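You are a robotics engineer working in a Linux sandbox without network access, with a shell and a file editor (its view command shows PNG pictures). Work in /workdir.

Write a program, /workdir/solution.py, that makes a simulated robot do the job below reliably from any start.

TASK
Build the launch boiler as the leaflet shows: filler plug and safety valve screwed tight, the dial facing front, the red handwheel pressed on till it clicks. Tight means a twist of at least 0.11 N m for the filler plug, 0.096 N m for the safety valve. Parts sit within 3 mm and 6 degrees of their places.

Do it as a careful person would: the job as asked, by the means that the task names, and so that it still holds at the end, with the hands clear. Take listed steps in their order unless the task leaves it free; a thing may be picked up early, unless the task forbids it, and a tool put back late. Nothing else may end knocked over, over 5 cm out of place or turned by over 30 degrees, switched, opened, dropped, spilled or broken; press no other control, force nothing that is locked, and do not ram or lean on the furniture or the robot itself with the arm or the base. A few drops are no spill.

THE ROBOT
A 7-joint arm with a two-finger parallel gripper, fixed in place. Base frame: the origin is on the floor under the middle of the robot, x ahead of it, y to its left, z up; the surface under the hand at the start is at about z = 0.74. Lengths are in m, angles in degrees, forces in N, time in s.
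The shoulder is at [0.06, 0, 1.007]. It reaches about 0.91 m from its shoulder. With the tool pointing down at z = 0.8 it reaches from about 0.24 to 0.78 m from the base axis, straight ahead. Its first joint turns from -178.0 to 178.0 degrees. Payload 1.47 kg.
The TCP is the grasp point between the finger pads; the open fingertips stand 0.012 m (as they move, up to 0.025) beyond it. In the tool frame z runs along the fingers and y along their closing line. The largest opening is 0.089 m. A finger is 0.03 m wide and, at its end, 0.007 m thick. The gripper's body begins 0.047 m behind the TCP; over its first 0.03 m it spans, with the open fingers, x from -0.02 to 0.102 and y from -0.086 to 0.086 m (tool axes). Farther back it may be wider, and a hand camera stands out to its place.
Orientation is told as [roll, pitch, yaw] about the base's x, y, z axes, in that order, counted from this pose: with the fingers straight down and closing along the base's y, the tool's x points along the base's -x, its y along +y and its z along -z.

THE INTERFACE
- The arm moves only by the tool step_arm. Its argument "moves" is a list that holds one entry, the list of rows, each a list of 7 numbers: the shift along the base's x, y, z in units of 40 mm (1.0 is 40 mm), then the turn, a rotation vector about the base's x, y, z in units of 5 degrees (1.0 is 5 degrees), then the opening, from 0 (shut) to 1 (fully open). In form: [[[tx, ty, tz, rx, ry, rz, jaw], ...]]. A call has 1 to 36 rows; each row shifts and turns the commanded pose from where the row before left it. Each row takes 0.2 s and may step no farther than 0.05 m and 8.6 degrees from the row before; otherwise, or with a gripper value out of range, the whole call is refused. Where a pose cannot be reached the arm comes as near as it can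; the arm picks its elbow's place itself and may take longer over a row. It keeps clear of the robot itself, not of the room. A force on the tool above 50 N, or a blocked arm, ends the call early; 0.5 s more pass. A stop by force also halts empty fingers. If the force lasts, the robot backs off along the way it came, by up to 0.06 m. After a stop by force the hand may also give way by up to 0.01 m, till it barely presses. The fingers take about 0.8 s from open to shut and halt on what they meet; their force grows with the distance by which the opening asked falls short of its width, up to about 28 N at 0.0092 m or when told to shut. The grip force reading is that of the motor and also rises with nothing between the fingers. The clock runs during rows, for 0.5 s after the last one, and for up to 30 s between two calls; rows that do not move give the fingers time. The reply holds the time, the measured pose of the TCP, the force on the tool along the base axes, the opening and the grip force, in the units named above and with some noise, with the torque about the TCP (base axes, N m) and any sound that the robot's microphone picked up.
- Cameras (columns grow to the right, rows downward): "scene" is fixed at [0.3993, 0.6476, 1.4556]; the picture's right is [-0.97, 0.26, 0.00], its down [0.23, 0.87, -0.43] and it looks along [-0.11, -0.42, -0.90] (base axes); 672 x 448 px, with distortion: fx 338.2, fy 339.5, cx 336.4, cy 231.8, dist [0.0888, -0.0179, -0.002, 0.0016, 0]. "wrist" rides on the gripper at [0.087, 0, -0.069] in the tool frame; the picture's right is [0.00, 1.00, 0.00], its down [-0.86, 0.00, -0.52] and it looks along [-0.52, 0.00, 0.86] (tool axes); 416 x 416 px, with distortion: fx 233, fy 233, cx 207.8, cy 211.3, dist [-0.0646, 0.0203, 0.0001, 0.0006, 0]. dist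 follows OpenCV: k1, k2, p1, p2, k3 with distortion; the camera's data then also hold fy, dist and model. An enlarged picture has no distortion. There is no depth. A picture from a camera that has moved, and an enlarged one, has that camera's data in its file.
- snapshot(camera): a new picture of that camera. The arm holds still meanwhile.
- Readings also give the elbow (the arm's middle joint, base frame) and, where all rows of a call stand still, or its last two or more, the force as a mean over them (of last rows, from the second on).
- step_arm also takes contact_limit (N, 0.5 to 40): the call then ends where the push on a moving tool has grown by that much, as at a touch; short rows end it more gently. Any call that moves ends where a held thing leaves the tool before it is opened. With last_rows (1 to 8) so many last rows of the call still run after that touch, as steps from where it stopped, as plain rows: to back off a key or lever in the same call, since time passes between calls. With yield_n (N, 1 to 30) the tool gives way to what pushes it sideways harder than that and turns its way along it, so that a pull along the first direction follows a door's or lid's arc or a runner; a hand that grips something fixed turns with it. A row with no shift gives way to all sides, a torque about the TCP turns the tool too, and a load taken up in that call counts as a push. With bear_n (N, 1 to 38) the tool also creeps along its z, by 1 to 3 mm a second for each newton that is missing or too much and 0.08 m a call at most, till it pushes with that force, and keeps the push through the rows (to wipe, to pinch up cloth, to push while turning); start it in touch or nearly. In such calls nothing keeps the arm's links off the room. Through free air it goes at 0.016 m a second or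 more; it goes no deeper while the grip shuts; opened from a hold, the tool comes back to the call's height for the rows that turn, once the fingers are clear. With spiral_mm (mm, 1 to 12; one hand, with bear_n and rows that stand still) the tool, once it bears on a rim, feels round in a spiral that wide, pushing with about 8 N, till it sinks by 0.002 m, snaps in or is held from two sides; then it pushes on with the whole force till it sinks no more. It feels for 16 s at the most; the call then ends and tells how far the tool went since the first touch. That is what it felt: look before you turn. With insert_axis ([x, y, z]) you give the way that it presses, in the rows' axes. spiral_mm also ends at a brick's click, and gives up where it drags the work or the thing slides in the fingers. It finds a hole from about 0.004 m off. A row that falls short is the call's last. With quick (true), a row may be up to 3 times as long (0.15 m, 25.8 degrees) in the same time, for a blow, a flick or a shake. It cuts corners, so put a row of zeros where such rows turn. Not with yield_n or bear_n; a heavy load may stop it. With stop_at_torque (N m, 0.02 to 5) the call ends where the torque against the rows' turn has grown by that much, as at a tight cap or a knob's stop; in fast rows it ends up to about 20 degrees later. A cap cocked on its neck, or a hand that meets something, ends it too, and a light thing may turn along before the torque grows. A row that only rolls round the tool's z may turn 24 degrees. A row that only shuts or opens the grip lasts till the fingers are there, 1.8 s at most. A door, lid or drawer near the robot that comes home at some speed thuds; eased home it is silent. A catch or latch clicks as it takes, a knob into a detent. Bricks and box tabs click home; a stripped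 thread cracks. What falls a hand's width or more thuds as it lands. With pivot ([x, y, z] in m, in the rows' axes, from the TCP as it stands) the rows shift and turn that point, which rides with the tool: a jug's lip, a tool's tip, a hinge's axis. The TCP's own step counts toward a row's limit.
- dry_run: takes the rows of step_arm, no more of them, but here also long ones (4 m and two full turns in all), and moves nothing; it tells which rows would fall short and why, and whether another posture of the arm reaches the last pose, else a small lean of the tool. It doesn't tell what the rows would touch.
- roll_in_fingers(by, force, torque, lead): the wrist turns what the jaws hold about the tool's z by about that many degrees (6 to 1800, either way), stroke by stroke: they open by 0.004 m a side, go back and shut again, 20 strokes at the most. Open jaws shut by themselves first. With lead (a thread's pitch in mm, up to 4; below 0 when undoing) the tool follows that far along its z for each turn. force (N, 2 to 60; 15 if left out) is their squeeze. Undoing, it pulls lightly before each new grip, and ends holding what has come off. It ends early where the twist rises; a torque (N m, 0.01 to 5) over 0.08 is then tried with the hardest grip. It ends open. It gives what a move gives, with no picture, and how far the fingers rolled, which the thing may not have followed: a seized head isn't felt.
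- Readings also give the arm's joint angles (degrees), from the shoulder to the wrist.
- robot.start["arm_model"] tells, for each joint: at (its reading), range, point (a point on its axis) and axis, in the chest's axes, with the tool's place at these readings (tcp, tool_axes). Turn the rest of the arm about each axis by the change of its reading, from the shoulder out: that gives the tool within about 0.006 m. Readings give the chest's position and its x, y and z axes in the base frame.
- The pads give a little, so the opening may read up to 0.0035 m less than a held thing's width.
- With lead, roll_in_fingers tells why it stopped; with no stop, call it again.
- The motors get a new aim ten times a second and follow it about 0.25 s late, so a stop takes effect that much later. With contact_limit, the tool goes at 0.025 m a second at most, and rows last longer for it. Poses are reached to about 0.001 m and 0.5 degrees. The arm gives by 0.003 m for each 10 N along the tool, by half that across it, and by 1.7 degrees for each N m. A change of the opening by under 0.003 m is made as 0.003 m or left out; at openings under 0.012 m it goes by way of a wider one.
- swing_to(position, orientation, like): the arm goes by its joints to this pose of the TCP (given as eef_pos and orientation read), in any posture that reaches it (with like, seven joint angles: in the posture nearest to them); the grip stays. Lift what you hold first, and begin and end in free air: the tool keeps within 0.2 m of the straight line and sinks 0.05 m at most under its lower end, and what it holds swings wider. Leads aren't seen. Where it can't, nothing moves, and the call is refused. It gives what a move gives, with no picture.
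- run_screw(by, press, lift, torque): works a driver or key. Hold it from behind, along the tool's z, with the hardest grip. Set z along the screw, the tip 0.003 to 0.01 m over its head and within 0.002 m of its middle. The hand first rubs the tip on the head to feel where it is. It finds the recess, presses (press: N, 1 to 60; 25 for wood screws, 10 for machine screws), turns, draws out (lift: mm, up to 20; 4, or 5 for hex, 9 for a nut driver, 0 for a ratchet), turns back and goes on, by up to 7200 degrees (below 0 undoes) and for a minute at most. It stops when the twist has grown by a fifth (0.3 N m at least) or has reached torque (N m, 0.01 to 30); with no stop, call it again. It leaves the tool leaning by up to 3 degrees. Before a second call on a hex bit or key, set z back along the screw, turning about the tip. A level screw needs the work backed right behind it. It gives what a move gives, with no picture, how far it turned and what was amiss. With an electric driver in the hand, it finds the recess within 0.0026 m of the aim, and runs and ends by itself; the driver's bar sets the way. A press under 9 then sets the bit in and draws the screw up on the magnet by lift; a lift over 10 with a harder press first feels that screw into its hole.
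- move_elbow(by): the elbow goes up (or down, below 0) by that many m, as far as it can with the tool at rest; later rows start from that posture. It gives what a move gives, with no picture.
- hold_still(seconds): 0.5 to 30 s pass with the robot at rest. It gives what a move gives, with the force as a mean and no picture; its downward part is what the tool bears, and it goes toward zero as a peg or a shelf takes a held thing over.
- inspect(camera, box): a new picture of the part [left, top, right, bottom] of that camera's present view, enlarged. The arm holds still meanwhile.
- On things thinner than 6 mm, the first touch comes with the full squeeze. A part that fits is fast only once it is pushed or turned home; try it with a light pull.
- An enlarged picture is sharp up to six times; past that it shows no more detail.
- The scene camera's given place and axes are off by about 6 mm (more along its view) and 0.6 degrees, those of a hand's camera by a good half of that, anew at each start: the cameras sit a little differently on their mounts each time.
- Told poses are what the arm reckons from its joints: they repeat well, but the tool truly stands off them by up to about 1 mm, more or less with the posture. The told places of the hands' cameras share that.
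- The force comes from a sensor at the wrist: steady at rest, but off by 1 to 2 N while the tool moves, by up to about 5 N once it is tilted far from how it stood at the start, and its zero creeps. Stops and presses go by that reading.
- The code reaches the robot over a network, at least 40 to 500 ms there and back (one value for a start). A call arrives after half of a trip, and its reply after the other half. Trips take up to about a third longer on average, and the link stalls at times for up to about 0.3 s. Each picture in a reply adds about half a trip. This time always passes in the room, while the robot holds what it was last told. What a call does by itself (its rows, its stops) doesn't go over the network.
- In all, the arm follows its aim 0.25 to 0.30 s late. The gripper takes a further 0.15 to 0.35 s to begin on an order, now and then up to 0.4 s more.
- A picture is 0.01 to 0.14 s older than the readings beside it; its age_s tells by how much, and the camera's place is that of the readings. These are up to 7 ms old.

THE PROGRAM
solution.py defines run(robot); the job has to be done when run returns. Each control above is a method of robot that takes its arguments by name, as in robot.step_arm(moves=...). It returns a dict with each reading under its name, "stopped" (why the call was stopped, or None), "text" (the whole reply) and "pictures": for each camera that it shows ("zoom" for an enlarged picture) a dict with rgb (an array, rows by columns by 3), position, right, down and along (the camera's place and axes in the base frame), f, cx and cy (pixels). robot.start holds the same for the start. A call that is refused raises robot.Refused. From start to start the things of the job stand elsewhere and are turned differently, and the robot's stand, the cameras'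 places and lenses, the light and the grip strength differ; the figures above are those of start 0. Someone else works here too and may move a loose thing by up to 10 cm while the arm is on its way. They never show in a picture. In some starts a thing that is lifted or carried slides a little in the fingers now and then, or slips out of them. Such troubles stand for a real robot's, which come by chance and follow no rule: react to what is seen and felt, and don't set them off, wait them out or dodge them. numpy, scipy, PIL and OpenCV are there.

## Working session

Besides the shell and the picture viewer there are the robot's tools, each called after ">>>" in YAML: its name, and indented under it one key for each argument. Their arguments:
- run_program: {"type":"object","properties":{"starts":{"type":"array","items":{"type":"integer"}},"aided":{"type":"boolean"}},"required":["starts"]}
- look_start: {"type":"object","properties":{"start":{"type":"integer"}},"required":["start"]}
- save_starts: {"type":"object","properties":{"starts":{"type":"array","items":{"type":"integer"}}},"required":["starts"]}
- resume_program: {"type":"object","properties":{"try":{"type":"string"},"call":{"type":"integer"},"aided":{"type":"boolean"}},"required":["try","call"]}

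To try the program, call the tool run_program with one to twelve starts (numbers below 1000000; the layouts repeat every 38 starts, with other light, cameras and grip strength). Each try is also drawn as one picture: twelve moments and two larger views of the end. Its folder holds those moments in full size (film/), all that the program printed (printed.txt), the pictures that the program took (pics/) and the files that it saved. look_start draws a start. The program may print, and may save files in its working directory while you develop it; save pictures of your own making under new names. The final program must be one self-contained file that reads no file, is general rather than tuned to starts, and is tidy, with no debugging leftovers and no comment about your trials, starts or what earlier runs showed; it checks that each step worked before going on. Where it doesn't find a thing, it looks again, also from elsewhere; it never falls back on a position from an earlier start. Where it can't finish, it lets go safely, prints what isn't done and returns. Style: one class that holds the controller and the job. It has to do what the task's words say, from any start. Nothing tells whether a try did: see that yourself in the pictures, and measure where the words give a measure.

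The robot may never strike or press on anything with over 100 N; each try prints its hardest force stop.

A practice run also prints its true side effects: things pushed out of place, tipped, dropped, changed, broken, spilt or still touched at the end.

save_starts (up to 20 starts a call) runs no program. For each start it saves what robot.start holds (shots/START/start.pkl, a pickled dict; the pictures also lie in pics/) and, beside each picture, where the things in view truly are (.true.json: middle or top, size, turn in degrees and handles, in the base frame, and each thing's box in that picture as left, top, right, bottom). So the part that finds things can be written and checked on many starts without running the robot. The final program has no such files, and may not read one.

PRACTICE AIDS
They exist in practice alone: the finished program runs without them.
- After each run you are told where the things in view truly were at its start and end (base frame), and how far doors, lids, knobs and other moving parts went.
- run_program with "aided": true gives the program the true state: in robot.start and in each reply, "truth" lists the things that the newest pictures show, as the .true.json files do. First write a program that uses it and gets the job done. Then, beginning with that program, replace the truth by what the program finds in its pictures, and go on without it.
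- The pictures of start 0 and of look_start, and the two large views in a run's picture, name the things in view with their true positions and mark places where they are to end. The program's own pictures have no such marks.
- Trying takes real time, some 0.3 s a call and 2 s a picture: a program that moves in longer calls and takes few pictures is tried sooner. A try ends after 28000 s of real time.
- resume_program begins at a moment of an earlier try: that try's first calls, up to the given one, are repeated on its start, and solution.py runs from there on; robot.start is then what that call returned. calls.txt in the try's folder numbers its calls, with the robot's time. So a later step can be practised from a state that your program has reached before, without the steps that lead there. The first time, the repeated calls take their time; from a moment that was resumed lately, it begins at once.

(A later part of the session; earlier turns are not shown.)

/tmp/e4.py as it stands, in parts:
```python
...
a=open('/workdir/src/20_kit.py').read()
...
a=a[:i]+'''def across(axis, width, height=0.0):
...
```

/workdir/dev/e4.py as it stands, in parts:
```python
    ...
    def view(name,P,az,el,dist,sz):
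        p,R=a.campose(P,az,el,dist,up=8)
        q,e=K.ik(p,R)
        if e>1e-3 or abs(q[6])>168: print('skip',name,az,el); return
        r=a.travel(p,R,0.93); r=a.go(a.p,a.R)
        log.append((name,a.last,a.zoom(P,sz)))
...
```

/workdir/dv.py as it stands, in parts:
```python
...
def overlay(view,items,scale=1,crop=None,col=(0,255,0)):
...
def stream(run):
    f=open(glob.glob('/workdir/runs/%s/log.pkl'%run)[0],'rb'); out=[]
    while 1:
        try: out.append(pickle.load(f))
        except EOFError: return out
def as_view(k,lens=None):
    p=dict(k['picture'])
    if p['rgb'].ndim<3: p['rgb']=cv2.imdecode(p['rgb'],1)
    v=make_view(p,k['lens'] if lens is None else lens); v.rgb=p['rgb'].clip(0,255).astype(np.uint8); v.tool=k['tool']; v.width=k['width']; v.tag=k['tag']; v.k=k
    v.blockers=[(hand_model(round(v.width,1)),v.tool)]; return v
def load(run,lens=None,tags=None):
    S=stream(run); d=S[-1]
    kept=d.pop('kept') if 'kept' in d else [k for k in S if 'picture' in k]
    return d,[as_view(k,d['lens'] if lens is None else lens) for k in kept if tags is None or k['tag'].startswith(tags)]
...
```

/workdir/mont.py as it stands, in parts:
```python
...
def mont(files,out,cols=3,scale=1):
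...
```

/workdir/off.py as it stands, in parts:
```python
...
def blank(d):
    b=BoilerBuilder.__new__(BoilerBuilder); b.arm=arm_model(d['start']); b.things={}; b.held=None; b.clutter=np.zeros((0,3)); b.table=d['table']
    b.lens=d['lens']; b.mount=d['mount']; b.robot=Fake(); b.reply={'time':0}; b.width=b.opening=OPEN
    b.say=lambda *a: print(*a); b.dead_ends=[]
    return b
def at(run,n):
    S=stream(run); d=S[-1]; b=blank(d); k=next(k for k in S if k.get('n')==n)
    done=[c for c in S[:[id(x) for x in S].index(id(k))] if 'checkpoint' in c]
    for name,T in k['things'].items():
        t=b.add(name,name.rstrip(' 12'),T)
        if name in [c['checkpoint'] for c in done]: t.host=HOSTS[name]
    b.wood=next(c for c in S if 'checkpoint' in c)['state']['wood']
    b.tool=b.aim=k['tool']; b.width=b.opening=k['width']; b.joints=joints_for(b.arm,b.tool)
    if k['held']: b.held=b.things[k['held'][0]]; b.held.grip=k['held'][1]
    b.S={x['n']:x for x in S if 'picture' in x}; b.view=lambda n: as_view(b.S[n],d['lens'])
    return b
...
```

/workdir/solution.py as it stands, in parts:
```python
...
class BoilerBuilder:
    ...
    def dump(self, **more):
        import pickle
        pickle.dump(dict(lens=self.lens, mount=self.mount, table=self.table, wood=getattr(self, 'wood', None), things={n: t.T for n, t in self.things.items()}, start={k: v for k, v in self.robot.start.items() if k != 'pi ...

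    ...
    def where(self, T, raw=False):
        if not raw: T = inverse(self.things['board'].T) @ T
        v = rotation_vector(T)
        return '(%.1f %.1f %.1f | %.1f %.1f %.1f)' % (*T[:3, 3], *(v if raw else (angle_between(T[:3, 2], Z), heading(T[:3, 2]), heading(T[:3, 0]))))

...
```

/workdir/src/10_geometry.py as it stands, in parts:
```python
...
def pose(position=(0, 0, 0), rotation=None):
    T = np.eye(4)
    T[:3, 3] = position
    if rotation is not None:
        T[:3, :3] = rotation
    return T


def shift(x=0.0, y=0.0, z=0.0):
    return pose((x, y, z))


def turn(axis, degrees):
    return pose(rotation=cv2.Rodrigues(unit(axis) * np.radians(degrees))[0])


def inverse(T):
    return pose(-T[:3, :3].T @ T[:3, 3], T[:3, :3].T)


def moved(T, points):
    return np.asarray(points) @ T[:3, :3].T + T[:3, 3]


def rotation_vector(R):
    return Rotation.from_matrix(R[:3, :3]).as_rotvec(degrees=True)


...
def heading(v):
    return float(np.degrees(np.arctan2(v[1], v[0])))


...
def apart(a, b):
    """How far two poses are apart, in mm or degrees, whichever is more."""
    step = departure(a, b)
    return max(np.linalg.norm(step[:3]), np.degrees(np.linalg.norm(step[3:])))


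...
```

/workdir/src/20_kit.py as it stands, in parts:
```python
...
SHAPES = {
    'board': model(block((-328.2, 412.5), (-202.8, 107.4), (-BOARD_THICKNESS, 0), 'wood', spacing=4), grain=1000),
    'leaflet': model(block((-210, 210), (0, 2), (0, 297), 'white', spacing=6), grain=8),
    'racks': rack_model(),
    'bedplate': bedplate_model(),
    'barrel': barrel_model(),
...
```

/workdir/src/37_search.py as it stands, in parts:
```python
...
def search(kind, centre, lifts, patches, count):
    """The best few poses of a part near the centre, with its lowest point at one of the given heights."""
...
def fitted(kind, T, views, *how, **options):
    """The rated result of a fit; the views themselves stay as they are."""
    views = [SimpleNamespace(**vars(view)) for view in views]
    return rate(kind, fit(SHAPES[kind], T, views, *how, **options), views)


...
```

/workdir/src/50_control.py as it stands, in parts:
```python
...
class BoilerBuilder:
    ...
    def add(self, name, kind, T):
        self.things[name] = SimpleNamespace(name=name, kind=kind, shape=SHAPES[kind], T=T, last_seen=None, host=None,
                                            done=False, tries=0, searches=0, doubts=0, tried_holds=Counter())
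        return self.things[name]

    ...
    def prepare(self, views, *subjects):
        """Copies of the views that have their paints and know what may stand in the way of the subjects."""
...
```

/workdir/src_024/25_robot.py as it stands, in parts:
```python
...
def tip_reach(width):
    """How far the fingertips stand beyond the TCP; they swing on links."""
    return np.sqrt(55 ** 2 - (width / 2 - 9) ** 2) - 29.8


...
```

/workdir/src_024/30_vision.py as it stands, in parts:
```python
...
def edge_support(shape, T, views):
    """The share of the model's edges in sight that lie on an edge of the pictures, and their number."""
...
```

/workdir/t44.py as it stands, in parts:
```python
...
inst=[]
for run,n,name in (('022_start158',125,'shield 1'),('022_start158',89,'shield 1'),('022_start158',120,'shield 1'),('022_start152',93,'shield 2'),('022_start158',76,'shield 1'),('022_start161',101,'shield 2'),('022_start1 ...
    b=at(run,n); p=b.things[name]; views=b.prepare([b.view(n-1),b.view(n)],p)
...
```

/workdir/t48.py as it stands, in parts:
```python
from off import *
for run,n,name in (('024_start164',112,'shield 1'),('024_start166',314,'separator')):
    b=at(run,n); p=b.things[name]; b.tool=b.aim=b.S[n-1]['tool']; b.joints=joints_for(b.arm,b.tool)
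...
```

View /workdir/v/a.png

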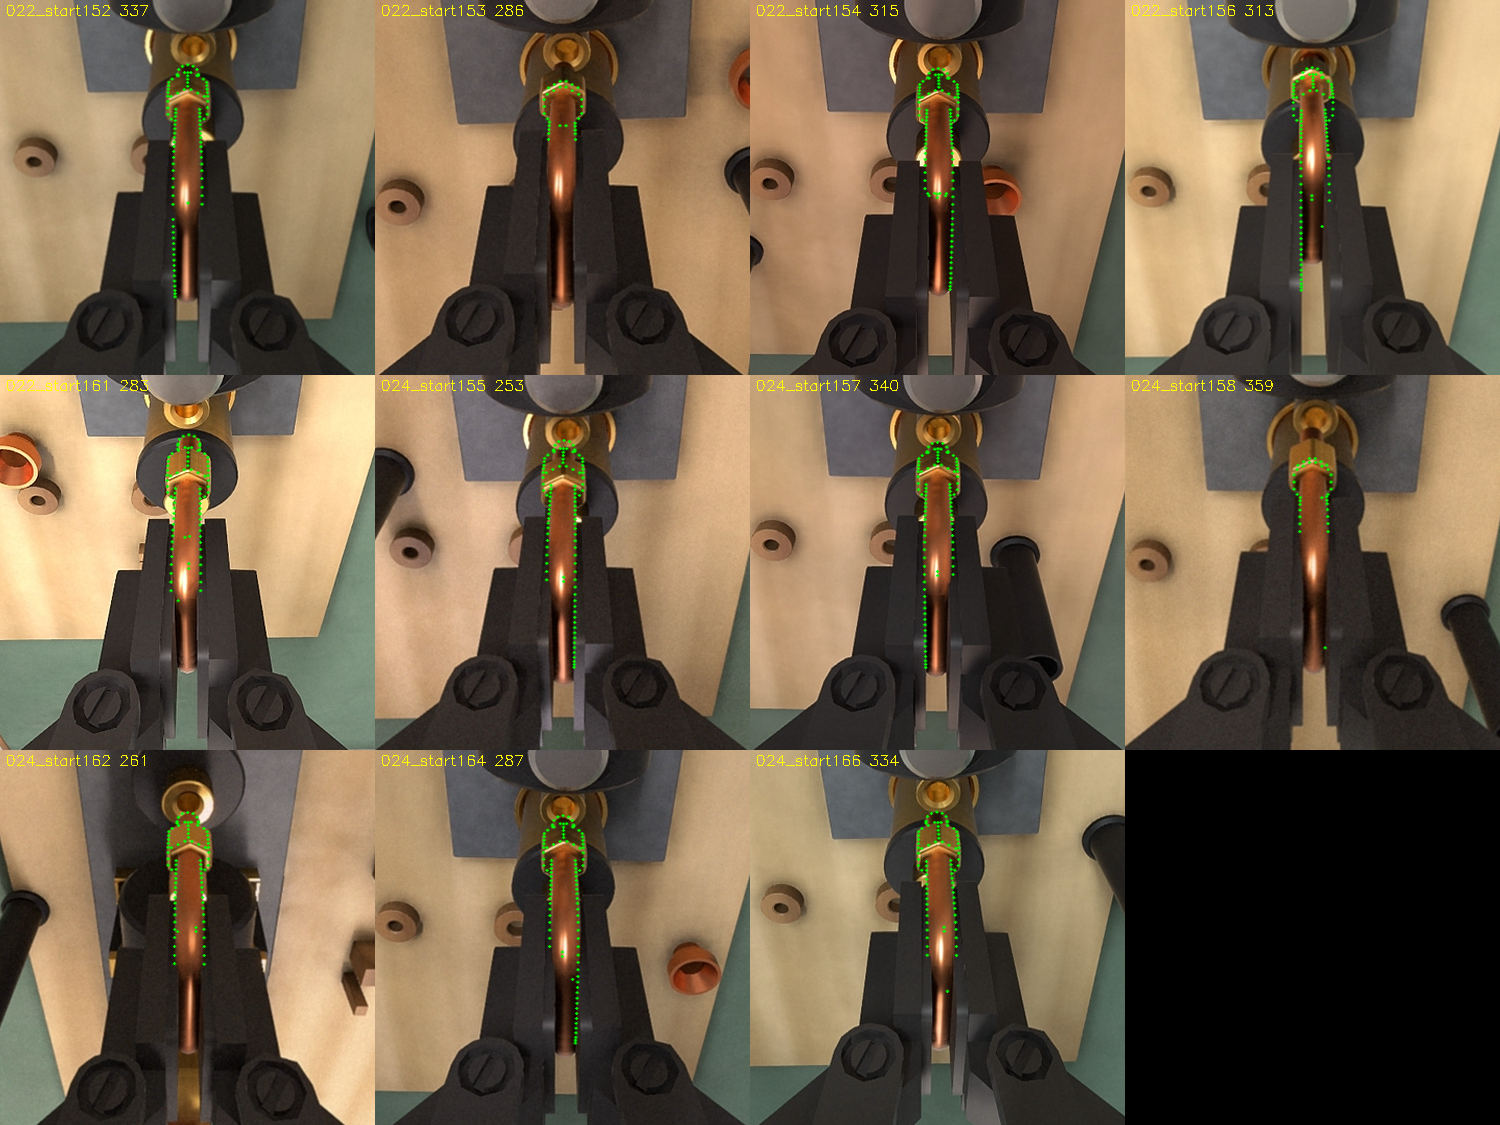

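```bash
cd /workdir && cat > t51.py <<'E'
from off import *
ims=[]
for run,n in [('022_start153',286),('022_start156',313),('024_start158',359),('024_start164',287),('022_start161',283)]:
    b=at(run,n); part=b.held; view=b.view(n); own=b.prepare([view],part); T=b.tool@part.grip
    contact=moved(part.grip,(0,0,40))
    pads=b.tool@pose(contact)@turn(Y,heading(-b.tool[2,[2,0]]))
    fits=[]
    for z in (0,6):
        for pitch in (0,-5,5,-12,12,-22,22):
            s=shift(z=z)@turn(Y,pitch)
            fits.append(fitted('bend',pads@s@inverse(pads)@T,own,(4,2.5,1.5,1,0.7,0.5),(1,0.7,4,1,10,1),pads))
    print(run)
    for f in sorted(fits,key=lambda f:-f.worth): 
        print('  ',b.where(inverse(pads)@f.T@inverse(T)@pads,1),'s%.2f n%d i%.2f o%.2f w%.1f'%(f.support,edge_support(part.shape,f.T,f.views)[1],f.inside,f.outside,f.worth))
    for key in (lambda f:f.support, lambda f:f.worth, lambda f:f.support+f.inside-f.outside):
        f=max(fits,key=key); ims.append(overlay(view,[(part.shape,f.T)],crop=(moved(T,part.shape.middle),50,300)))
mont([ims[3*i+j] for j in range(3) for i in range(5)],'v/a.png',5)
E
python t51.py
```

```text
022_start153
   (0.0 -0.0 -0.0 | -0.2 -1.6 -0.0) s0.80 n80 i0.78 o0.00 w35.0
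   (-0.6 -0.2 -3.4 | -0.4 8.7 0.2) s0.73 n100 i0.71 o0.01 w34.3
   (0.0 -0.1 -0.1 | -0.2 -1.4 -0.0) s0.77 n81 i0.78 o0.00 w33.7
   (0.1 -0.1 -0.1 | -0.0 -11.5 -0.1) s0.84 n69 i0.82 o0.03 w33.2
   (-0.5 -0.2 -2.4 | -0.3 18.1 0.2) s0.71 n93 i0.69 o0.03 w29.5
   (-0.3 -0.2 -1.5 | -0.3 5.4 0.2) s0.69 n90 i0.72 o0.01 w28.4
   (0.0 0.0 5.6 | -0.1 -12.1 -0.0) s0.82 n58 i0.84 o0.02 w27.8
   (-0.5 -0.1 5.3 | -0.0 -4.6 -0.0) s0.68 n78 i0.76 o0.00 w25.5
   (0.0 -0.0 6.3 | 0.1 -6.0 0.1) s0.66 n80 i0.76 o0.01 w24.4
   (0.4 -0.0 6.4 | 0.0 -18.3 0.1) s0.97 n34 i0.86 o0.03 w21.3
   (0.3 -0.1 6.7 | -0.1 6.6 0.1) s0.57 n81 i0.68 o0.08 w15.2
   (0.1 -0.2 0.4 | -0.1 -19.8 0.1) s0.60 n50 i0.74 o0.00 w12.5
   (0.1 -0.1 6.7 | -0.1 11.9 0.0) s0.52 n82 i0.68 o0.08 w12.4
   (0.1 -0.0 6.7 | -0.1 21.8 -0.1) s0.51 n80 i0.65 o0.07 w11.4
022_start156
   (-0.5 0.3 6.1 | 0.2 8.2 -0.1) s0.68 n105 i0.62 o0.03 w27.5
   (-1.2 0.3 6.5 | 0.2 10.4 -0.0) s0.69 n101 i0.61 o0.02 w26.9
   (0.4 0.3 7.2 | -0.0 -2.2 -0.0) s0.64 n102 i0.64 o0.07 w22.9
   (-0.0 0.3 6.7 | 0.1 4.6 -0.1) s0.61 n104 i0.62 o0.05 w21.8
   (0.0 0.3 6.5 | -0.0 0.0 -0.0) s0.63 n100 i0.61 o0.07 w20.8
   (0.2 0.2 1.9 | 0.4 13.2 -0.3) s0.59 n104 i0.56 o0.01 w19.7
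   (0.1 0.2 1.1 | 0.3 17.6 -0.4) s0.59 n100 i0.55 o0.01 w18.8
   (0.1 0.3 2.2 | 0.3 7.2 -0.1) s0.60 n104 i0.54 o0.06 w18.2
   (0.3 0.4 6.3 | -0.1 -9.8 -0.0) s0.57 n97 i0.55 o0.01 w16.7
   (0.1 0.3 1.8 | 0.2 3.3 -0.0) s0.56 n105 i0.52 o0.07 w15.3
   (0.1 0.3 0.9 | 0.1 -2.3 -0.0) s0.56 n99 i0.47 o0.00 w14.7
   (0.5 0.4 7.0 | 0.0 -18.3 0.0) s0.65 n67 i0.52 o0.11 w12.1
   (0.1 0.4 0.4 | 0.1 -9.4 0.1) s0.52 n94 i0.44 o0.07 w9.7
   (-0.0 0.4 -0.0 | 0.1 -21.9 0.1) s0.49 n56 i0.43 o0.21 w3.3
024_start158
   (0.0 -0.0 -0.0 | -0.1 -21.7 -0.0) s0.92 n39 i0.79 o0.00 w21.6
   (-0.2 -0.3 0.7 | -0.2 8.2 0.2) s0.59 n100 i0.63 o0.04 w20.1
   (-0.3 -0.0 -0.7 | -0.1 -19.6 -0.0) s0.89 n38 i0.79 o0.00 w20.0
   (0.0 -0.3 1.2 | -0.1 6.6 0.2) s0.59 n101 i0.62 o0.05 w19.8
   (0.0 -0.3 1.4 | -0.3 21.6 0.2) s0.58 n103 i0.61 o0.05 w19.4
   (0.1 -0.1 1.1 | 0.1 -3.4 -0.1) s0.55 n82 i0.68 o0.01 w15.6
   (-0.4 -0.1 5.3 | 0.1 -25.1 -0.0) s0.79 n34 i0.82 o0.00 w15.2
   (-0.1 -0.1 5.4 | -0.1 5.0 -0.1) s0.52 n87 i0.63 o0.06 w12.9
   (0.1 -0.1 0.7 | 0.1 -2.5 -0.1) s0.48 n79 i0.67 o0.01 w11.1
   (-1.0 -0.1 5.8 | -0.0 13.6 -0.1) s0.46 n84 i0.63 o0.05 w9.0
   (-0.3 -0.1 5.8 | -0.0 9.3 -0.0) s0.46 n83 i0.63 o0.05 w9.0
   (-0.6 -0.1 5.3 | 0.0 -5.3 -0.1) s0.45 n77 i0.66 o0.05 w8.2
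   (-0.2 -0.1 5.2 | 0.0 -6.1 -0.1) s0.42 n78 i0.65 o0.05 w6.8
   (0.4 -0.1 6.0 | 0.0 -8.3 -0.1) s0.40 n65 i0.63 o0.05 w4.3
024_start164
   (0.3 -0.1 2.4 | 0.3 -2.0 -0.0) s0.85 n82 i0.80 o0.00 w40.9
   (-0.0 0.1 3.9 | 0.1 -3.7 0.2) s0.79 n85 i0.82 o0.00 w38.0
   (-0.4 0.1 4.2 | 0.2 -2.7 0.2) s0.77 n82 i0.82 o0.00 w35.2
   (0.1 0.0 0.2 | -0.1 1.2 0.0) s0.77 n86 i0.77 o0.00 w34.9
   (0.0 0.0 -0.3 | -0.1 4.6 0.0) s0.76 n88 i0.76 o0.00 w34.7
   (-0.9 -0.1 1.8 | 0.2 17.9 -0.1) s0.77 n80 i0.73 o0.00 w31.1
   (0.1 -0.1 -0.5 | 0.3 17.5 -0.1) s0.75 n82 i0.73 o0.00 w30.5
   (0.1 -0.2 1.3 | 0.2 14.9 -0.1) s0.71 n84 i0.74 o0.00 w28.8
   (-0.0 -0.3 4.9 | 0.0 -11.7 -0.1) s0.63 n98 i0.81 o0.04 w28.4
   (0.0 -0.1 -0.6 | 0.3 18.7 -0.2) s0.72 n83 i0.72 o0.00 w28.3
   (0.4 0.2 7.1 | -0.1 -19.7 0.1) s0.90 n50 i0.81 o0.02 w26.8
   (0.4 -0.1 0.9 | 0.1 11.1 -0.1) s0.66 n85 i0.73 o0.00 w25.1
   (0.1 0.1 1.9 | 0.0 -16.4 0.1) s0.71 n73 i0.72 o0.00 w24.3
   (0.1 0.1 0.5 | -0.0 -11.4 0.1) s0.70 n77 i0.71 o0.04 w23.9
022_start161
   (-0.2 0.1 -2.5 | -0.3 -3.0 0.1) s0.83 n87 i0.81 o0.00 w41.6
   (-0.3 0.0 -2.6 | -0.4 -2.3 0.1) s0.80 n87 i0.81 o0.00 w39.8
   (-0.5 -0.1 -4.6 | -0.6 9.0 0.4) s0.76 n96 i0.78 o0.00 w39.1
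   (-0.2 0.0 -1.9 | -0.3 -5.1 0.1) s0.75 n91 i0.81 o0.00 w37.5
   (-0.3 0.1 -3.4 | -0.1 4.6 0.0) s0.77 n90 i0.78 o0.00 w37.1
   (0.0 0.0 0.5 | -0.5 -19.7 0.2) s0.76 n79 i0.80 o0.11 w28.8
   (-0.1 0.2 1.0 | -0.2 25.1 0.1) s0.65 n94 i0.58 o0.04 w21.0
   (0.1 0.2 0.6 | -0.2 25.0 0.1) s0.60 n94 i0.59 o0.04 w18.2
   (0.1 0.1 6.9 | -0.2 -11.9 0.1) s0.53 n88 i0.59 o0.04 w13.1
   (-0.1 0.1 5.7 | -0.2 -0.8 0.0) s0.54 n86 i0.53 o0.04 w12.1
   (0.7 0.1 7.3 | -0.2 -14.9 0.1) s0.51 n86 i0.60 o0.04 w11.9
   (-0.7 0.1 5.8 | -0.2 4.8 -0.0) s0.52 n87 i0.51 o0.04 w11.0
   (-0.3 0.1 5.7 | -0.2 2.0 0.0) s0.51 n86 i0.52 o0.04 w10.6
   (0.2 0.1 5.6 | -0.3 -2.8 0.1) s0.48 n89 i0.54 o0.04 w9.7
```

View /workdir/v/a.png

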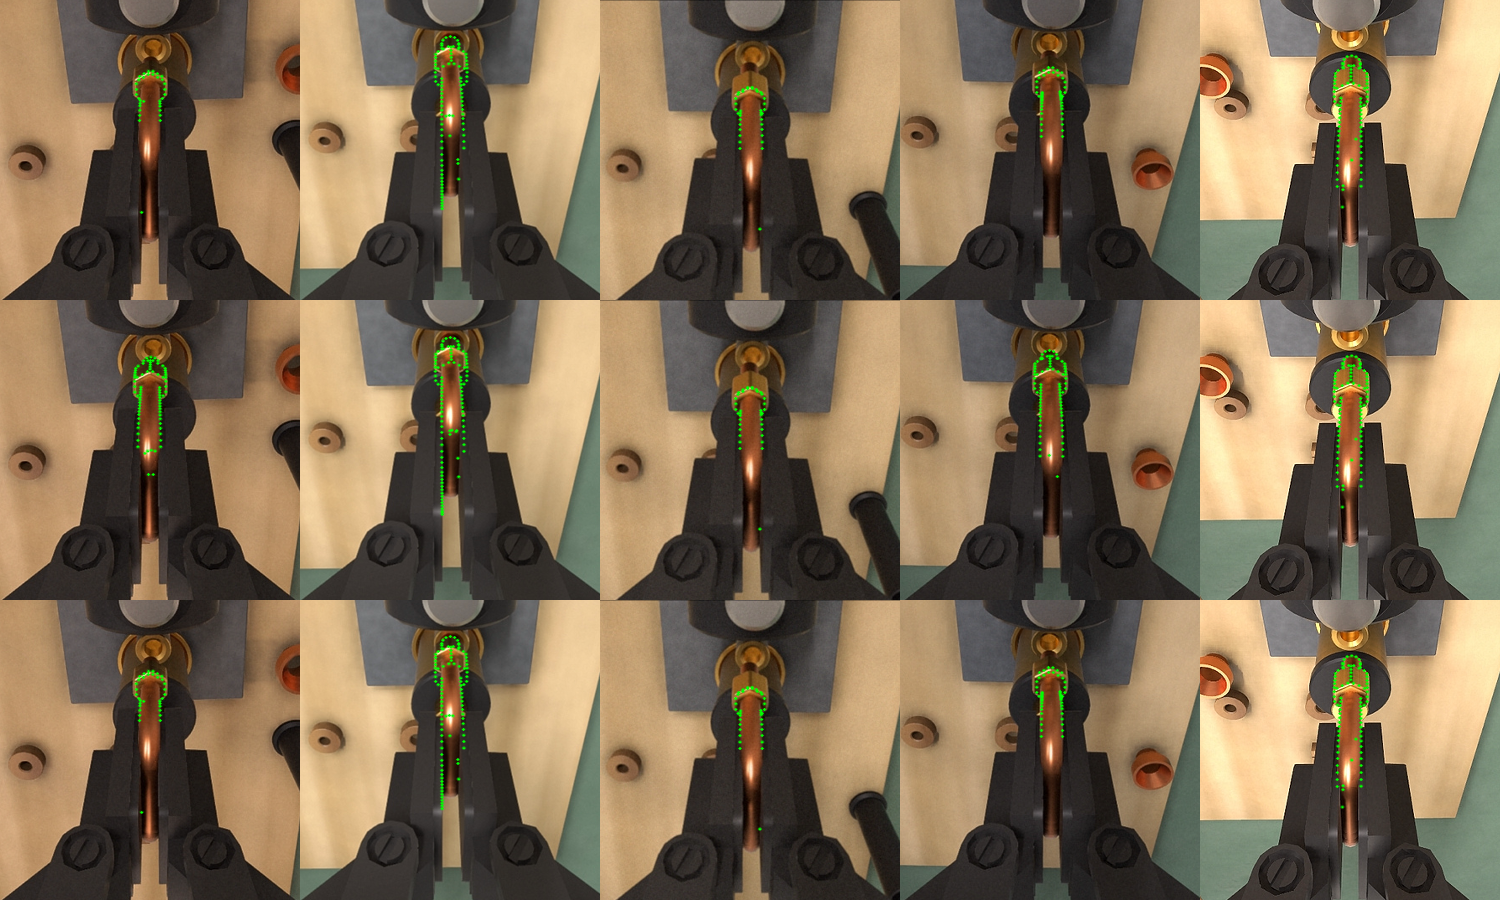

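```bash
cd /workdir && cat > t52.py <<'E'
from off import *
import os
out=[]
for run in sorted(r for r in os.listdir('runs') if r.startswith(sys.argv[1])):
    S=stream(run); d=S[-1]
    if 'picture' in d: continue
    K=[x for x in S if 'picture' in x]
    wood=next((c for c in S if 'checkpoint' in c),None)
    if wood is None: continue
    for i,k in enumerate(K):
        if not k['held'] or (i and K[i-1]['held'] and np.allclose(K[i-1]['tool'],k['tool'],atol=0.3)): continue
        b=blank(d); b.wood=wood['state']['wood']
        for name,T in k['things'].items(): b.add(name,name.rstrip(' 12'),T)
        b.tool=k['tool']; part=b.held=b.things[k['held'][0]]; part.grip=k['held'][1]
        view=as_view(k,d['lens']); own=b.prepare([view],part); T=b.tool@part.grip
        p=moved(part.grip,part.shape.cloud); tip=tip_reach(k['width'])
        p=p[(abs(p[:,0])<14)&(p[:,2]<tip-2)&(p[:,2]>tip-39)&(abs(p[:,1])>k['width']/2-1.5)]
        contact=p.mean(0)*(1,0,1) if len(p) else np.array([0,0,tip-8.])
        pads=b.tool@pose(contact)@turn(Y,heading(-b.tool[2,[2,0]]))
        def fits(slides,reaches,give):
            r=[]
            for s in slides:
                f=fitted(part.kind,pads@s@inverse(pads)@T,own,reaches,give,pads)
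                r.append(dict(T=f.T,s=f.support,n=edge_support(part.shape,f.T,f.views)[1],i=f.inside,o=f.outside,w=f.worth,d=inverse(pads)@f.T@inverse(T)@pads))
            return r
        A=fits([shift(0,y,z) for y in (0,-0.8,0.8) for z in (0,3,6,9)],(1.5,1,0.7,0.5),(0.5,0.7,1,0.7,0.3,0.7))
        B=fits([shift(z=z)@turn(Y,pitch) for z in (0,6) for pitch in (-5,5,-12,12,-22,22)],(4,2.5,1.5,1,0.7,0.5),(1,0.7,4,1,10,1)) if max(a['s'] for a in A)<0.93 else []
        out.append(dict(run=run,n=k['n'],name=part.name,A=A,B=B,T=T))
pickle.dump(out,open('inhand_%s.pkl'%sys.argv[1],'wb')); print(len(out))
E
(time python t52.py 024 &  python t52.py 022; wait) 2>&1 | tail; python t52.py 020
```

```text
162
189

real	2m26.637s
user	2m25.933s
sys	0m0.219s
205
```

```bash
cd /workdir && cat > t53.py <<'E'
from off import *
D=sum((pickle.load(open('inhand_%s.pkl'%r,'rb')) for r in ('020','022','024')),[])
I=np.eye(4)
def old(c):
    key=lambda f:f['s']-0.008*apart(I,f['d'])
    one=max(c['A'],key=key)
    if one['s']<0.9 and c['B']:
        t=max(c['B'],key=key)
        if t['s']>one['s']+0.1: one=t
    return one
def new(c):
    key=lambda f:(f['s']-0.3)*f['n']*(1-0.012*min(apart(I,f['d']),20))
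    one=max(c['A'],key=key)
    if one['s']<0.9 and c['B']:
        t=max(c['B'],key=key)
        if key(t)>1.12*key(one): one=t
    return one
w=lambda f:'(%s) s%.2f n%d i%.2f'%(' '.join('%.1f'%x for x in np.r_[f['d'][:3,3],rotation_vector(f['d'])[1]]),f['s'],f['n'],f['i'])
diff=[]
for c in D:
    a,b=old(c),new(c); sh=SHAPES[c['name'].rstrip(' 12')]
    e=np.linalg.norm(moved(a['T'],sh.cloud)-moved(b['T'],sh.cloud),axis=1).max()
    if e>1.5: print(len(diff),c['run'],c['n'],c['name'],'%.1f'%e,w(a),'->',w(b)); diff.append((c,a,b))
pickle.dump(diff,open('diff.pkl','wb'))
E
python t53.py
```

```text
0 020_start115 75 shield 1 3.0 (0.0 -0.4 -0.0 0.0) s0.88 n111 i0.00 -> (-0.0 -0.4 3.0 0.0) s0.89 n113 i0.00
1 020_start116 70 shield 1 3.0 (0.0 0.2 0.1 -0.0) s0.94 n114 i0.00 -> (-0.0 -0.2 3.0 -0.0) s0.78 n294 i0.00
2 020_start116 86 barrel 6.1 (-0.2 0.1 -0.1 -0.1) s0.53 n288 i0.79 -> (-1.1 0.2 -2.1 -2.2) s0.58 n284 i0.79
3 020_start116 112 dome 1.7 (0.5 0.2 1.1 -0.0) s0.73 n119 i0.79 -> (-0.1 0.2 2.6 0.0) s0.74 n119 i0.80
4 020_start116 174 bend 1.8 (-0.0 0.1 -0.1 -0.0) s0.75 n83 i0.75 -> (0.0 0.1 0.4 -1.8) s0.80 n85 i0.78
5 020_start117 70 shield 1 3.3 (0.0 -0.2 0.0 0.0) s0.83 n187 i0.00 -> (0.0 -0.9 3.1 -0.0) s0.84 n280 i0.00
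6 020_start117 71 shield 1 19.9 (0.0 0.2 -0.0 0.0) s0.87 n176 i0.00 -> (0.2 -0.5 6.3 13.7) s0.93 n295 i0.00
7 020_start118 70 shield 1 8.9 (0.0 0.1 0.1 -0.0) s0.97 n91 i0.00 -> (0.0 0.1 9.0 -0.0) s0.77 n270 i0.00
8 020_start118 78 shield 2 5.9 (0.0 0.1 0.1 -0.0) s0.94 n84 i0.00 -> (-0.0 0.1 6.0 -0.0) s0.95 n176 i0.00
9 020_start118 117 dome 3.0 (0.1 -0.1 2.7 0.0) s0.75 n140 i0.87 -> (0.1 -0.1 3.2 -4.7) s0.84 n139 i0.87
10 020_start119 79 saddle 2 2.0 (0.1 0.6 -0.2 0.1) s0.79 n209 i0.98 -> (-0.6 0.0 0.4 -1.2) s0.86 n232 i0.98
11 020_start119 87 shield 1 1.8 (0.0 -0.0 0.0 -0.0) s0.94 n143 i0.00 -> (0.0 0.7 0.2 -0.0) s0.72 n252 i0.00
12 020_start119 95 shield 2 4.5 (-0.0 -0.0 -0.1 -0.0) s0.88 n140 i0.00 -> (0.2 -0.2 0.3 3.7) s0.91 n163 i0.00
13 020_start119 103 barrel 2.3 (-0.1 -0.2 -0.2 0.0) s0.63 n287 i0.82 -> (-0.6 0.1 -1.3 -0.5) s0.71 n274 i0.82
14 020_start121 31 burner 1.8 (-0.3 0.5 0.3 0.1) s0.65 n376 i0.79 -> (-1.4 0.1 1.6 -0.1) s0.73 n393 i0.80
15 020_start121 74 shield 1 2.4 (0.0 -0.3 0.1 -0.0) s0.98 n179 i0.00 -> (0.0 0.7 0.1 -0.0) s0.79 n289 i0.00
16 020_start121 128 valve 2.5 (-0.1 -0.3 -0.3 -0.0) s0.79 n115 i0.88 -> (-1.8 -0.1 1.5 0.1) s0.84 n123 i0.88
17 020_start121 137 dome 2.5 (-0.1 -0.1 -0.2 0.0) s0.75 n140 i0.85 -> (-1.9 0.0 1.1 0.7) s0.84 n140 i0.85
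18 020_start131 75 shield 1 8.9 (-0.0 0.2 0.0 -0.0) s0.97 n112 i0.00 -> (-0.0 0.1 9.0 -0.0) s0.89 n298 i0.00
19 020_start133 72 shield 1 2.0 (-0.0 0.1 -0.1 0.0) s0.89 n144 i0.00 -> (-0.0 0.8 0.0 0.0) s0.73 n268 i0.00
20 020_start133 80 shield 2 3.0 (-0.0 0.1 2.9 -0.0) s0.93 n142 i0.00 -> (0.0 0.5 0.1 -0.0) s0.83 n196 i0.00
21 020_start134 112 dome 2.0 (-0.4 -0.2 0.0 0.0) s0.72 n113 i0.66 -> (-0.9 -0.0 1.7 0.9) s0.80 n118 i0.67
22 020_start146 53 wick 1 1.6 (-0.6 0.2 1.5 2.6) s0.88 n58 i0.55 -> (0.3 0.2 0.3 1.6) s0.87 n59 i0.55
23 020_start146 93 shield 2 3.0 (0.0 0.1 -0.0 -0.0) s0.95 n168 i0.00 -> (0.0 -0.2 2.9 -0.0) s0.82 n265 i0.00
24 020_start149 93 shield 1 3.0 (0.0 -0.2 -0.0 0.0) s0.98 n126 i0.00 -> (0.0 -0.3 3.0 0.0) s0.99 n135 i0.00
25 022_start152 73 shield 1 6.0 (-0.0 0.3 0.0 -0.0) s0.96 n95 i0.00 -> (-0.0 -0.1 6.0 -0.0) s0.97 n110 i0.00
26 022_start153 101 shield 1 3.1 (-0.0 0.2 -0.0 0.0) s0.97 n97 i0.00 -> (-0.0 -0.2 3.0 0.0) s0.96 n106 i0.00
27 022_start153 171 valve 1.5 (-0.0 0.3 -0.2 0.0) s0.68 n119 i0.83 -> (-0.1 0.3 -0.3 -2.7) s0.76 n118 i0.82
28 022_start153 288 bend 12.5 (0.3 -0.1 6.5 -2.4) s0.93 n46 i0.87 -> (0.1 -0.1 0.1 7.1) s0.67 n88 i0.82
29 022_start153 306 bend 15.4 (-0.9 0.1 6.1 -12.2) s0.94 n32 i0.77 -> (0.0 -0.8 -0.0 0.0) s0.53 n92 i0.68
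30 022_start153 308 bend 2.9 (-0.1 -0.1 2.9 -0.0) s0.87 n31 i0.79 -> (0.0 0.1 0.0 0.0) s0.79 n53 i0.81
31 022_start154 91 shield 2 5.9 (0.0 0.2 0.1 -0.0) s0.98 n106 i0.00 -> (-0.0 0.2 6.0 0.0) s0.96 n281 i0.00
32 022_start156 99 shield 1 6.0 (-0.0 0.2 3.0 -0.0) s0.92 n122 i0.00 -> (-0.0 0.4 9.0 0.0) s0.74 n301 i0.00
33 022_start156 101 shield 1 2.9 (0.0 0.1 3.1 -0.0) s0.96 n127 i0.00 -> (-0.0 0.2 6.0 0.0) s0.84 n305 i0.00
34 022_start156 111 shield 2 2.9 (-0.0 0.3 0.1 0.0) s0.91 n123 i0.00 -> (0.0 0.4 3.0 0.0) s0.90 n299 i0.00
35 022_start157 93 shield 2 3.0 (0.0 0.1 0.1 -0.0) s0.93 n106 i0.00 -> (-0.0 0.0 3.0 0.0) s0.91 n117 i0.00
36 022_start158 130 shield 1 16.7 (0.0 0.2 -0.0 0.0) s0.81 n14 i0.00 -> (-0.0 0.1 0.1 11.7) s0.83 n24 i0.00
37 022_start158 132 shield 1 48.9 (-0.0 0.0 -0.0 0.0) s0.80 n16 i0.00 -> (-1.6 -0.0 -0.5 -34.4) s0.85 n88 i0.00
38 022_start158 134 shield 1 40.9 (0.0 -0.5 0.0 0.0) s0.64 n16 i0.00 -> (-0.2 -0.3 -1.3 -28.4) s0.70 n54 i0.00
39 022_start158 151 shield 1 46.8 (-0.0 0.7 -0.0 0.0) s0.61 n16 i0.00 -> (0.9 0.1 4.6 30.2) s0.61 n44 i0.00
40 022_start158 153 shield 1 29.3 (0.0 -0.5 0.0 0.0) s0.79 n14 i0.00 -> (-0.0 -0.2 0.6 20.2) s0.77 n28 i0.00
41 022_start158 155 shield 1 28.0 (0.0 -0.3 3.0 0.0) s0.60 n10 i0.00 -> (0.0 0.0 0.7 20.6) s0.53 n53 i0.00
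42 022_start158 157 shield 1 44.5 (0.0 0.9 -0.0 0.0) s0.62 n15 i0.00 -> (0.2 -0.0 -0.5 31.6) s0.58 n44 i0.00
43 022_start158 174 shield 1 35.4 (0.0 0.2 -0.4 24.4) s0.90 n90 i0.00 -> (-0.0 0.5 0.0 -0.0) s0.56 n262 i0.00
44 022_start159 36 burner 1.5 (-0.3 -0.2 -0.2 0.0) s0.78 n375 i0.91 -> (-1.1 -0.1 0.4 -0.7) s0.84 n378 i0.92
45 022_start161 81 shield 1 6.1 (-0.0 -0.0 -0.0 0.0) s0.99 n150 i0.00 -> (-0.0 -0.2 6.0 0.0) s0.97 n291 i0.00
46 022_start161 147 dome 2.4 (-0.2 0.1 -0.6 0.0) s0.78 n140 i0.86 -> (-1.7 0.0 0.4 1.3) s0.85 n140 i0.86
47 024_start155 102 shield 1 3.0 (-0.0 -0.0 -0.0 0.0) s0.94 n281 i0.00 -> (-0.0 0.2 3.0 0.0) s0.96 n289 i0.00
48 024_start155 106 shield 1 3.1 (-0.0 -0.0 -0.0 0.0) s0.96 n287 i0.00 -> (0.0 -0.0 3.0 0.0) s0.97 n292 i0.00
49 024_start155 114 shield 2 2.9 (0.0 -0.3 0.1 -0.0) s0.91 n105 i0.00 -> (-0.0 0.1 2.9 0.0) s0.92 n179 i0.00
50 024_start157 95 shield 1 9.0 (0.0 -0.4 0.0 -0.0) s0.90 n103 i0.00 -> (-0.0 -0.0 9.0 0.0) s0.95 n121 i0.00
51 024_start157 99 shield 1 3.1 (-0.0 0.1 -0.0 0.0) s0.93 n118 i0.00 -> (-0.0 0.2 3.0 0.0) s0.93 n132 i0.00
52 024_start157 164 shield 2 6.1 (0.0 0.1 0.1 -0.0) s0.97 n136 i0.00 -> (-0.0 -0.1 6.0 0.0) s0.98 n242 i0.00
53 024_start158 110 shield 1 2.9 (0.0 0.2 0.0 -0.0) s0.92 n115 i0.00 -> (-0.0 0.1 3.0 0.0) s0.93 n118 i0.00
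54 024_start158 118 shield 2 6.0 (-0.0 0.1 -0.0 0.0) s0.90 n116 i0.00 -> (-0.0 0.1 6.0 -0.0) s0.93 n123 i0.00
55 024_start158 359 bend 17.6 (0.1 -0.0 0.3 -22.1) s0.91 n33 i0.73 -> (0.1 -0.3 1.8 -3.2) s0.62 n95 i0.68
56 024_start158 373 bend 17.0 (0.0 0.3 6.1 0.0) s0.49 n106 i0.49 -> (0.8 0.0 6.4 17.8) s0.56 n117 i0.54
57 024_start158 475 bend 5.6 (0.5 0.4 7.0 -7.5) s0.87 n49 i0.79 -> (-0.7 0.4 6.1 -0.4) s0.82 n90 i0.78
58 024_start158 477 bend 4.5 (0.0 0.2 9.0 0.0) s0.81 n69 i0.82 -> (-0.3 0.2 5.9 2.7) s0.80 n85 i0.80
59 024_start158 479 bend 8.1 (0.1 -0.1 6.0 -4.3) s0.91 n46 i0.78 -> (0.1 -0.2 0.1 0.0) s0.74 n80 i0.74
60 024_start163 75 saddle 1 12.1 (-0.0 -0.5 -0.1 -0.0) s0.73 n116 i0.93 -> (0.1 0.1 6.5 7.6) s0.79 n149 i0.94
61 024_start163 81 saddle 1 11.0 (-0.5 0.0 -0.8 2.4) s0.89 n116 i0.95 -> (-0.2 0.3 8.6 0.0) s0.78 n147 i0.95
62 024_start163 269 dial 1.8 (-0.0 -0.3 0.4 0.0) s0.73 n197 i0.86 -> (-1.5 -0.0 0.2 1.2) s0.80 n200 i0.87
63 024_start164 139 shield 2 6.0 (-0.0 0.1 3.0 0.0) s0.96 n106 i0.00 -> (-0.0 0.1 8.9 0.0) s0.62 n287 i0.00
64 024_start164 140 shield 2 6.0 (-0.0 -0.1 -0.1 0.0) s0.95 n112 i0.00 -> (-0.0 -0.3 5.9 -0.0) s0.90 n215 i0.00
65 024_start164 141 shield 2 3.0 (-0.0 0.1 -0.0 0.0) s0.93 n109 i0.00 -> (-0.0 -0.0 3.0 0.0) s0.93 n112 i0.00
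66 024_start166 93 shield 1 3.4 (-0.0 0.1 -0.0 0.0) s0.92 n167 i0.00 -> (-0.0 0.8 3.0 -0.0) s0.78 n236 i0.00
67 024_start166 101 shield 2 3.5 (-0.0 0.0 -0.1 0.0) s0.92 n165 i0.00 -> (-0.0 0.9 3.0 0.0) s0.73 n266 i0.00
```

```bash
cd /workdir && cat t27.py ed.py lp.sh dev/resume.py
```

```text
from off import *
from scipy.spatial import ConvexHull
def rest_down(kind,rng):
    sh=SHAPES[kind]; P=sh.cloud[ConvexHull(sh.cloud).vertices]; c=sh.skin.mean(0)
    if kind=='valve': c=np.array([0,0,17.])
    d=unit(rng.normal(size=3)); h=lambda d: ((P-c)@d.T).max(0)
    for s in [0.12]*40+[0.04]*40+[0.01]*40+[0.003]*30:
        e=unit(d+s*rng.normal(size=(24,3))); k=h(e).argmin()
        if h(e)[k]<h(d): d=e[k]
    return d
def scatter(b,p,rng,d=None):
    B=b.things['board'].T; a=p.T[:3,3]; g=b.seat(p)[:3,3]; cloud=b.obstacles(p); tree=cKDTree(cloud)
    d=rest_down(p.kind,rng) if d is None else d
    for _ in range(20000):
        spot=a+(g-a)*rng.uniform(0,1)**1.5+rng.normal(size=3)*(45+_/50)
        R=turn(Z,rng.uniform(0,360))@swing(d,-Z); spot[2]=B[2,3]
        T=b.resting(p,spot,R); q=moved(inverse(B),moved(T,p.shape.cloud))
        inside=lambda sh:((q[:,:2]>sh.low[:2])&(q[:,:2]<sh.high[:2])).all(1)
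        on=inside(SHAPES['board']).mean(); bed=inside(SHAPES['bedplate']).mean()
        if q[:,1].min()<-240 or q[:,1].max()>190: continue
        if on==0: T=shift(z=-12)@T
        elif on<0.8: continue
        if bed>0.8: T=shift(z=12)@T
        elif bed>0: continue
        q=moved(T,p.shape.cloud); q=q[q[:,2]>q[:,2].min()+2]
        if (np.linalg.norm(cloud[cloud[:,2]>q[:,2].max(),:2]-q.mean(0)[:2],axis=1)<4).any(): continue
        if tree.query(q)[0].min()>1.8 : return T,d
def run_plans(b,p):
    o=''
    try:
        for _ in range(6):
            plan=b.plan(p)
            if plan is None:
                a,e=b.plan_push(p); d=(e-a)[:3,3]; o+=' PUSH%.0f/lean%.0f'%(np.linalg.norm(d),angle_between(a[:3,2],-Z)); b.pushes=getattr(b,'pushes',[])+[(a,e)]
                p.T=pose(d-2.5*unit(d))@p.T; q=moved(inverse(b.things['board'].T),moved(p.T,p.shape.cloud))
                if (abs(q[:,1]).mean()>56 or q[:,0].mean()>187) and q[:,2].min()>10: p.T=shift(z=-12)@p.T
                continue
            o+=' %s%.1f/%.0f/w%.0f'%('' if plan.spin is not None else 'via ',plan.cost,plan.pitch,plan.width)
            p.T=plan.goal
            if plan.spin is not None and b.is_placed(p): return o
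            if plan.spin is not None: continue
            R=pose(rotation=p.T[:3,:3])
            if p.kind in LOOSE or p.kind=='saddle': p.T=b.resting(p,moved(p.T,p.shape.middle)*(1,1,0)+Z*(b.table+12),swing(R[:3,2],Z)@R if R[2,2]>.9 else R)
        return o+' LOOP FAIL'
    except Setback as e: return o+' FAIL'
if __name__=='__main__':
  s=int(sys.argv[1]); N=int(sys.argv[2]); only=sys.argv[3:]
  b=builder(s); rng=np.random.default_rng(s)
  for name,host,seat in STEPS:
    p=b.things[name]; T0=p.T; out=[]
    if (not only or p.kind in only) and name[-1]!='2':
      for i in range(N):
        p.T=T0; p.T,d=scatter(b,p,rng); t=time.time(); w=moved(inverse(b.things['board'].T),moved(p.T,p.shape.middle)); Tk=p.T
        o=run_plans(b,p)
        if 'FAIL' in o: pickle.dump((s,name,Tk),open('fails.pkl','ab'))
        out.append('d%s'%str(d.round(1)).replace(' ','').replace('0.','.')+('@%.0f,%.0f,%.0f'%tuple(w) if 'FAIL' in o else '')+o+(' (%.0fs)'%(time.time()-t) if time.time()-t>15 else ''))
      print(s,name,':',' | '.join(out),flush=True)
    p.T=b.things[host].T@seat; p.host=host
def sub(f,a,b):
    import glob; f=glob.glob('/workdir/src/%s*'%f)[0] if f[0].isdigit() else f
    s=open(f).read(); assert s.count(a)==1,(f,a,s.count(a)); open(f,'w').write(s.replace(a,b))
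# lp.sh run 'part' : log from the first drop of a part until it is done
cut -c1-${3:-170} runs/$1/log.txt | grep -v '] lower' | awk -v p="$2" '($0 ~ "DROP "p || $0 ~ "the "p" slipped"){on=1} on{print} ($0 ~ "== done "p){on=0}' | grep -v "] assembly" | awk -v p="$2" '!(/] sits/ && $0 !~ "sits "p)'

class Counted:
    def __init__(self, robot): self._r = robot; self.calls = 0; self.start = robot.start; self.Refused = robot.Refused
    def __getattr__(self, name):
        f = getattr(self._r, name)
        def call(**k):
            self.calls += 1
            return f(**k)
        return call


def resumed(robot, run, after):
    import pickle
    np.set_printoptions(precision=2, suppress=True, linewidth=200)
    f = open('/workdir/runs/%s/log.pkl' % run, 'rb')
    while 1:
        c = pickle.load(f)
        if c.get('checkpoint') == after: break
    b = BoilerBuilder.__new__(BoilerBuilder); vars(b).update(c['state']); b.robot = Counted(robot); b.robot.calls = c['call']
    b.things = {n: SimpleNamespace(shape=SHAPES[t['kind']], **t) for n, t in b.things.items()}
    if not hasattr(b, 'camera'): b.camera = pickle.load(open('/workdir/shots/%d/start.pkl' % int(run.split('start')[1]), 'rb'))['pictures']['wrist']
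    b.kept = -1
    b.note(b.robot.hold_still(seconds=0.5))
    return b
```

```bash
cd /workdir && grep -h "located shield" runs/024_*/log.txt | sed 's/.*located//' | awk '{print $(NF-4),$(NF-3),$(NF-2)}' | sort | tr '\n' ';'; echo; grep -h "found" runs/024_*/log.txt | python -c "
import sys,re
for l in sys.stdin:
    m=re.search(r'found (.*?) \(.*\) s([\d.]+) i([\d.]+) o([\d.]+)',l)
    if m:
        s,i,o=[float(m[k]) for k in (2,3,4)]
        if s+i-o<1.0: print(l.strip()[:150])
"
```

```text
s0.80 i0.79 o0.25;s0.87 i0.85 o0.25;s0.88 i0.83 o0.28;s0.89 i0.84 o0.36;s0.91 i0.79 o0.41;s0.91 i0.80 o0.41;s0.91 i0.88 o0.33;s0.91 i0.89 o0.33;s0.92 i0.82 o0.36;s0.92 i0.82 o0.38;s0.92 i0.84 o0.37;s0.92 i0.85 o0.25;s0.92 i0.91 o0.47;s0.92 i0.98 o0.25;s0.92 i0.99 o0.23;s0.92 i0.99 o0.24;s0.93 i0.85 o0.35;s0.93 i0.85 o0.38;s0.93 i0.87 o0.37;s0.93 i0.89 o0.26;s0.93 i0.89 o0.32;s0.93 i0.93 o0.44;s0.93 i0.94 o0.42;s0.93 i0.94 o0.44;s0.93 i0.94 o0.46;s0.93 i0.95 o0.45;s0.93 i0.95 o0.46;s0.93 i0.98 o0.25;s0.93 i0.99 o0.24;s0.94 i0.84 o0.35;s0.94 i0.88 o0.33;s0.94 i0.89 o0.36;s0.94 i0.96 o0.31;s0.99 i1.00 o0.23;s0.99 i1.00 o0.28;
[1088 1846s p231] found dial (-369.7 27.6 -15.3 | 47.8 89.2 86.7) s0.42 i0.82 o0.64
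[1573 2522s p333] found wheel (60.4 -47.1 10.6 | 102.1 -88.9 -11.0) s0.66 i0.46 o0.23
[1855 2770s p396] found wheel (60.3 -47.2 10.8 | 102.1 -88.9 -11.0) s0.68 i0.46 o0.23
[2195 3068s p471] found wheel (63.8 56.6 26.2 | 94.1 90.2 -4.7) s0.61 i0.45 o0.23
[1561 3110s p327] found funnel (89.1 39.6 16.9 | 95.4 88.7 -11.4) s0.53 i0.84 o0.39
[1482 2884s p325] found separator top (-13.7 40.3 9.5 | 85.2 -90.0 89.7) s0.65 i0.65 o0.41
[1757 3225s p388] found separator top (-17.7 40.0 6.1 | 85.3 -90.7 89.5) s0.66 i0.63 o0.38
[1905 3440s p421] found separator top (200.8 -19.3 14.5 | 64.2 179.5 91.0) s0.43 i0.50 o0.36
[2071 3659s p458] found separator top (-26.4 41.0 19.4 | 84.7 -89.7 89.4) s0.61 i0.47 o0.28
```

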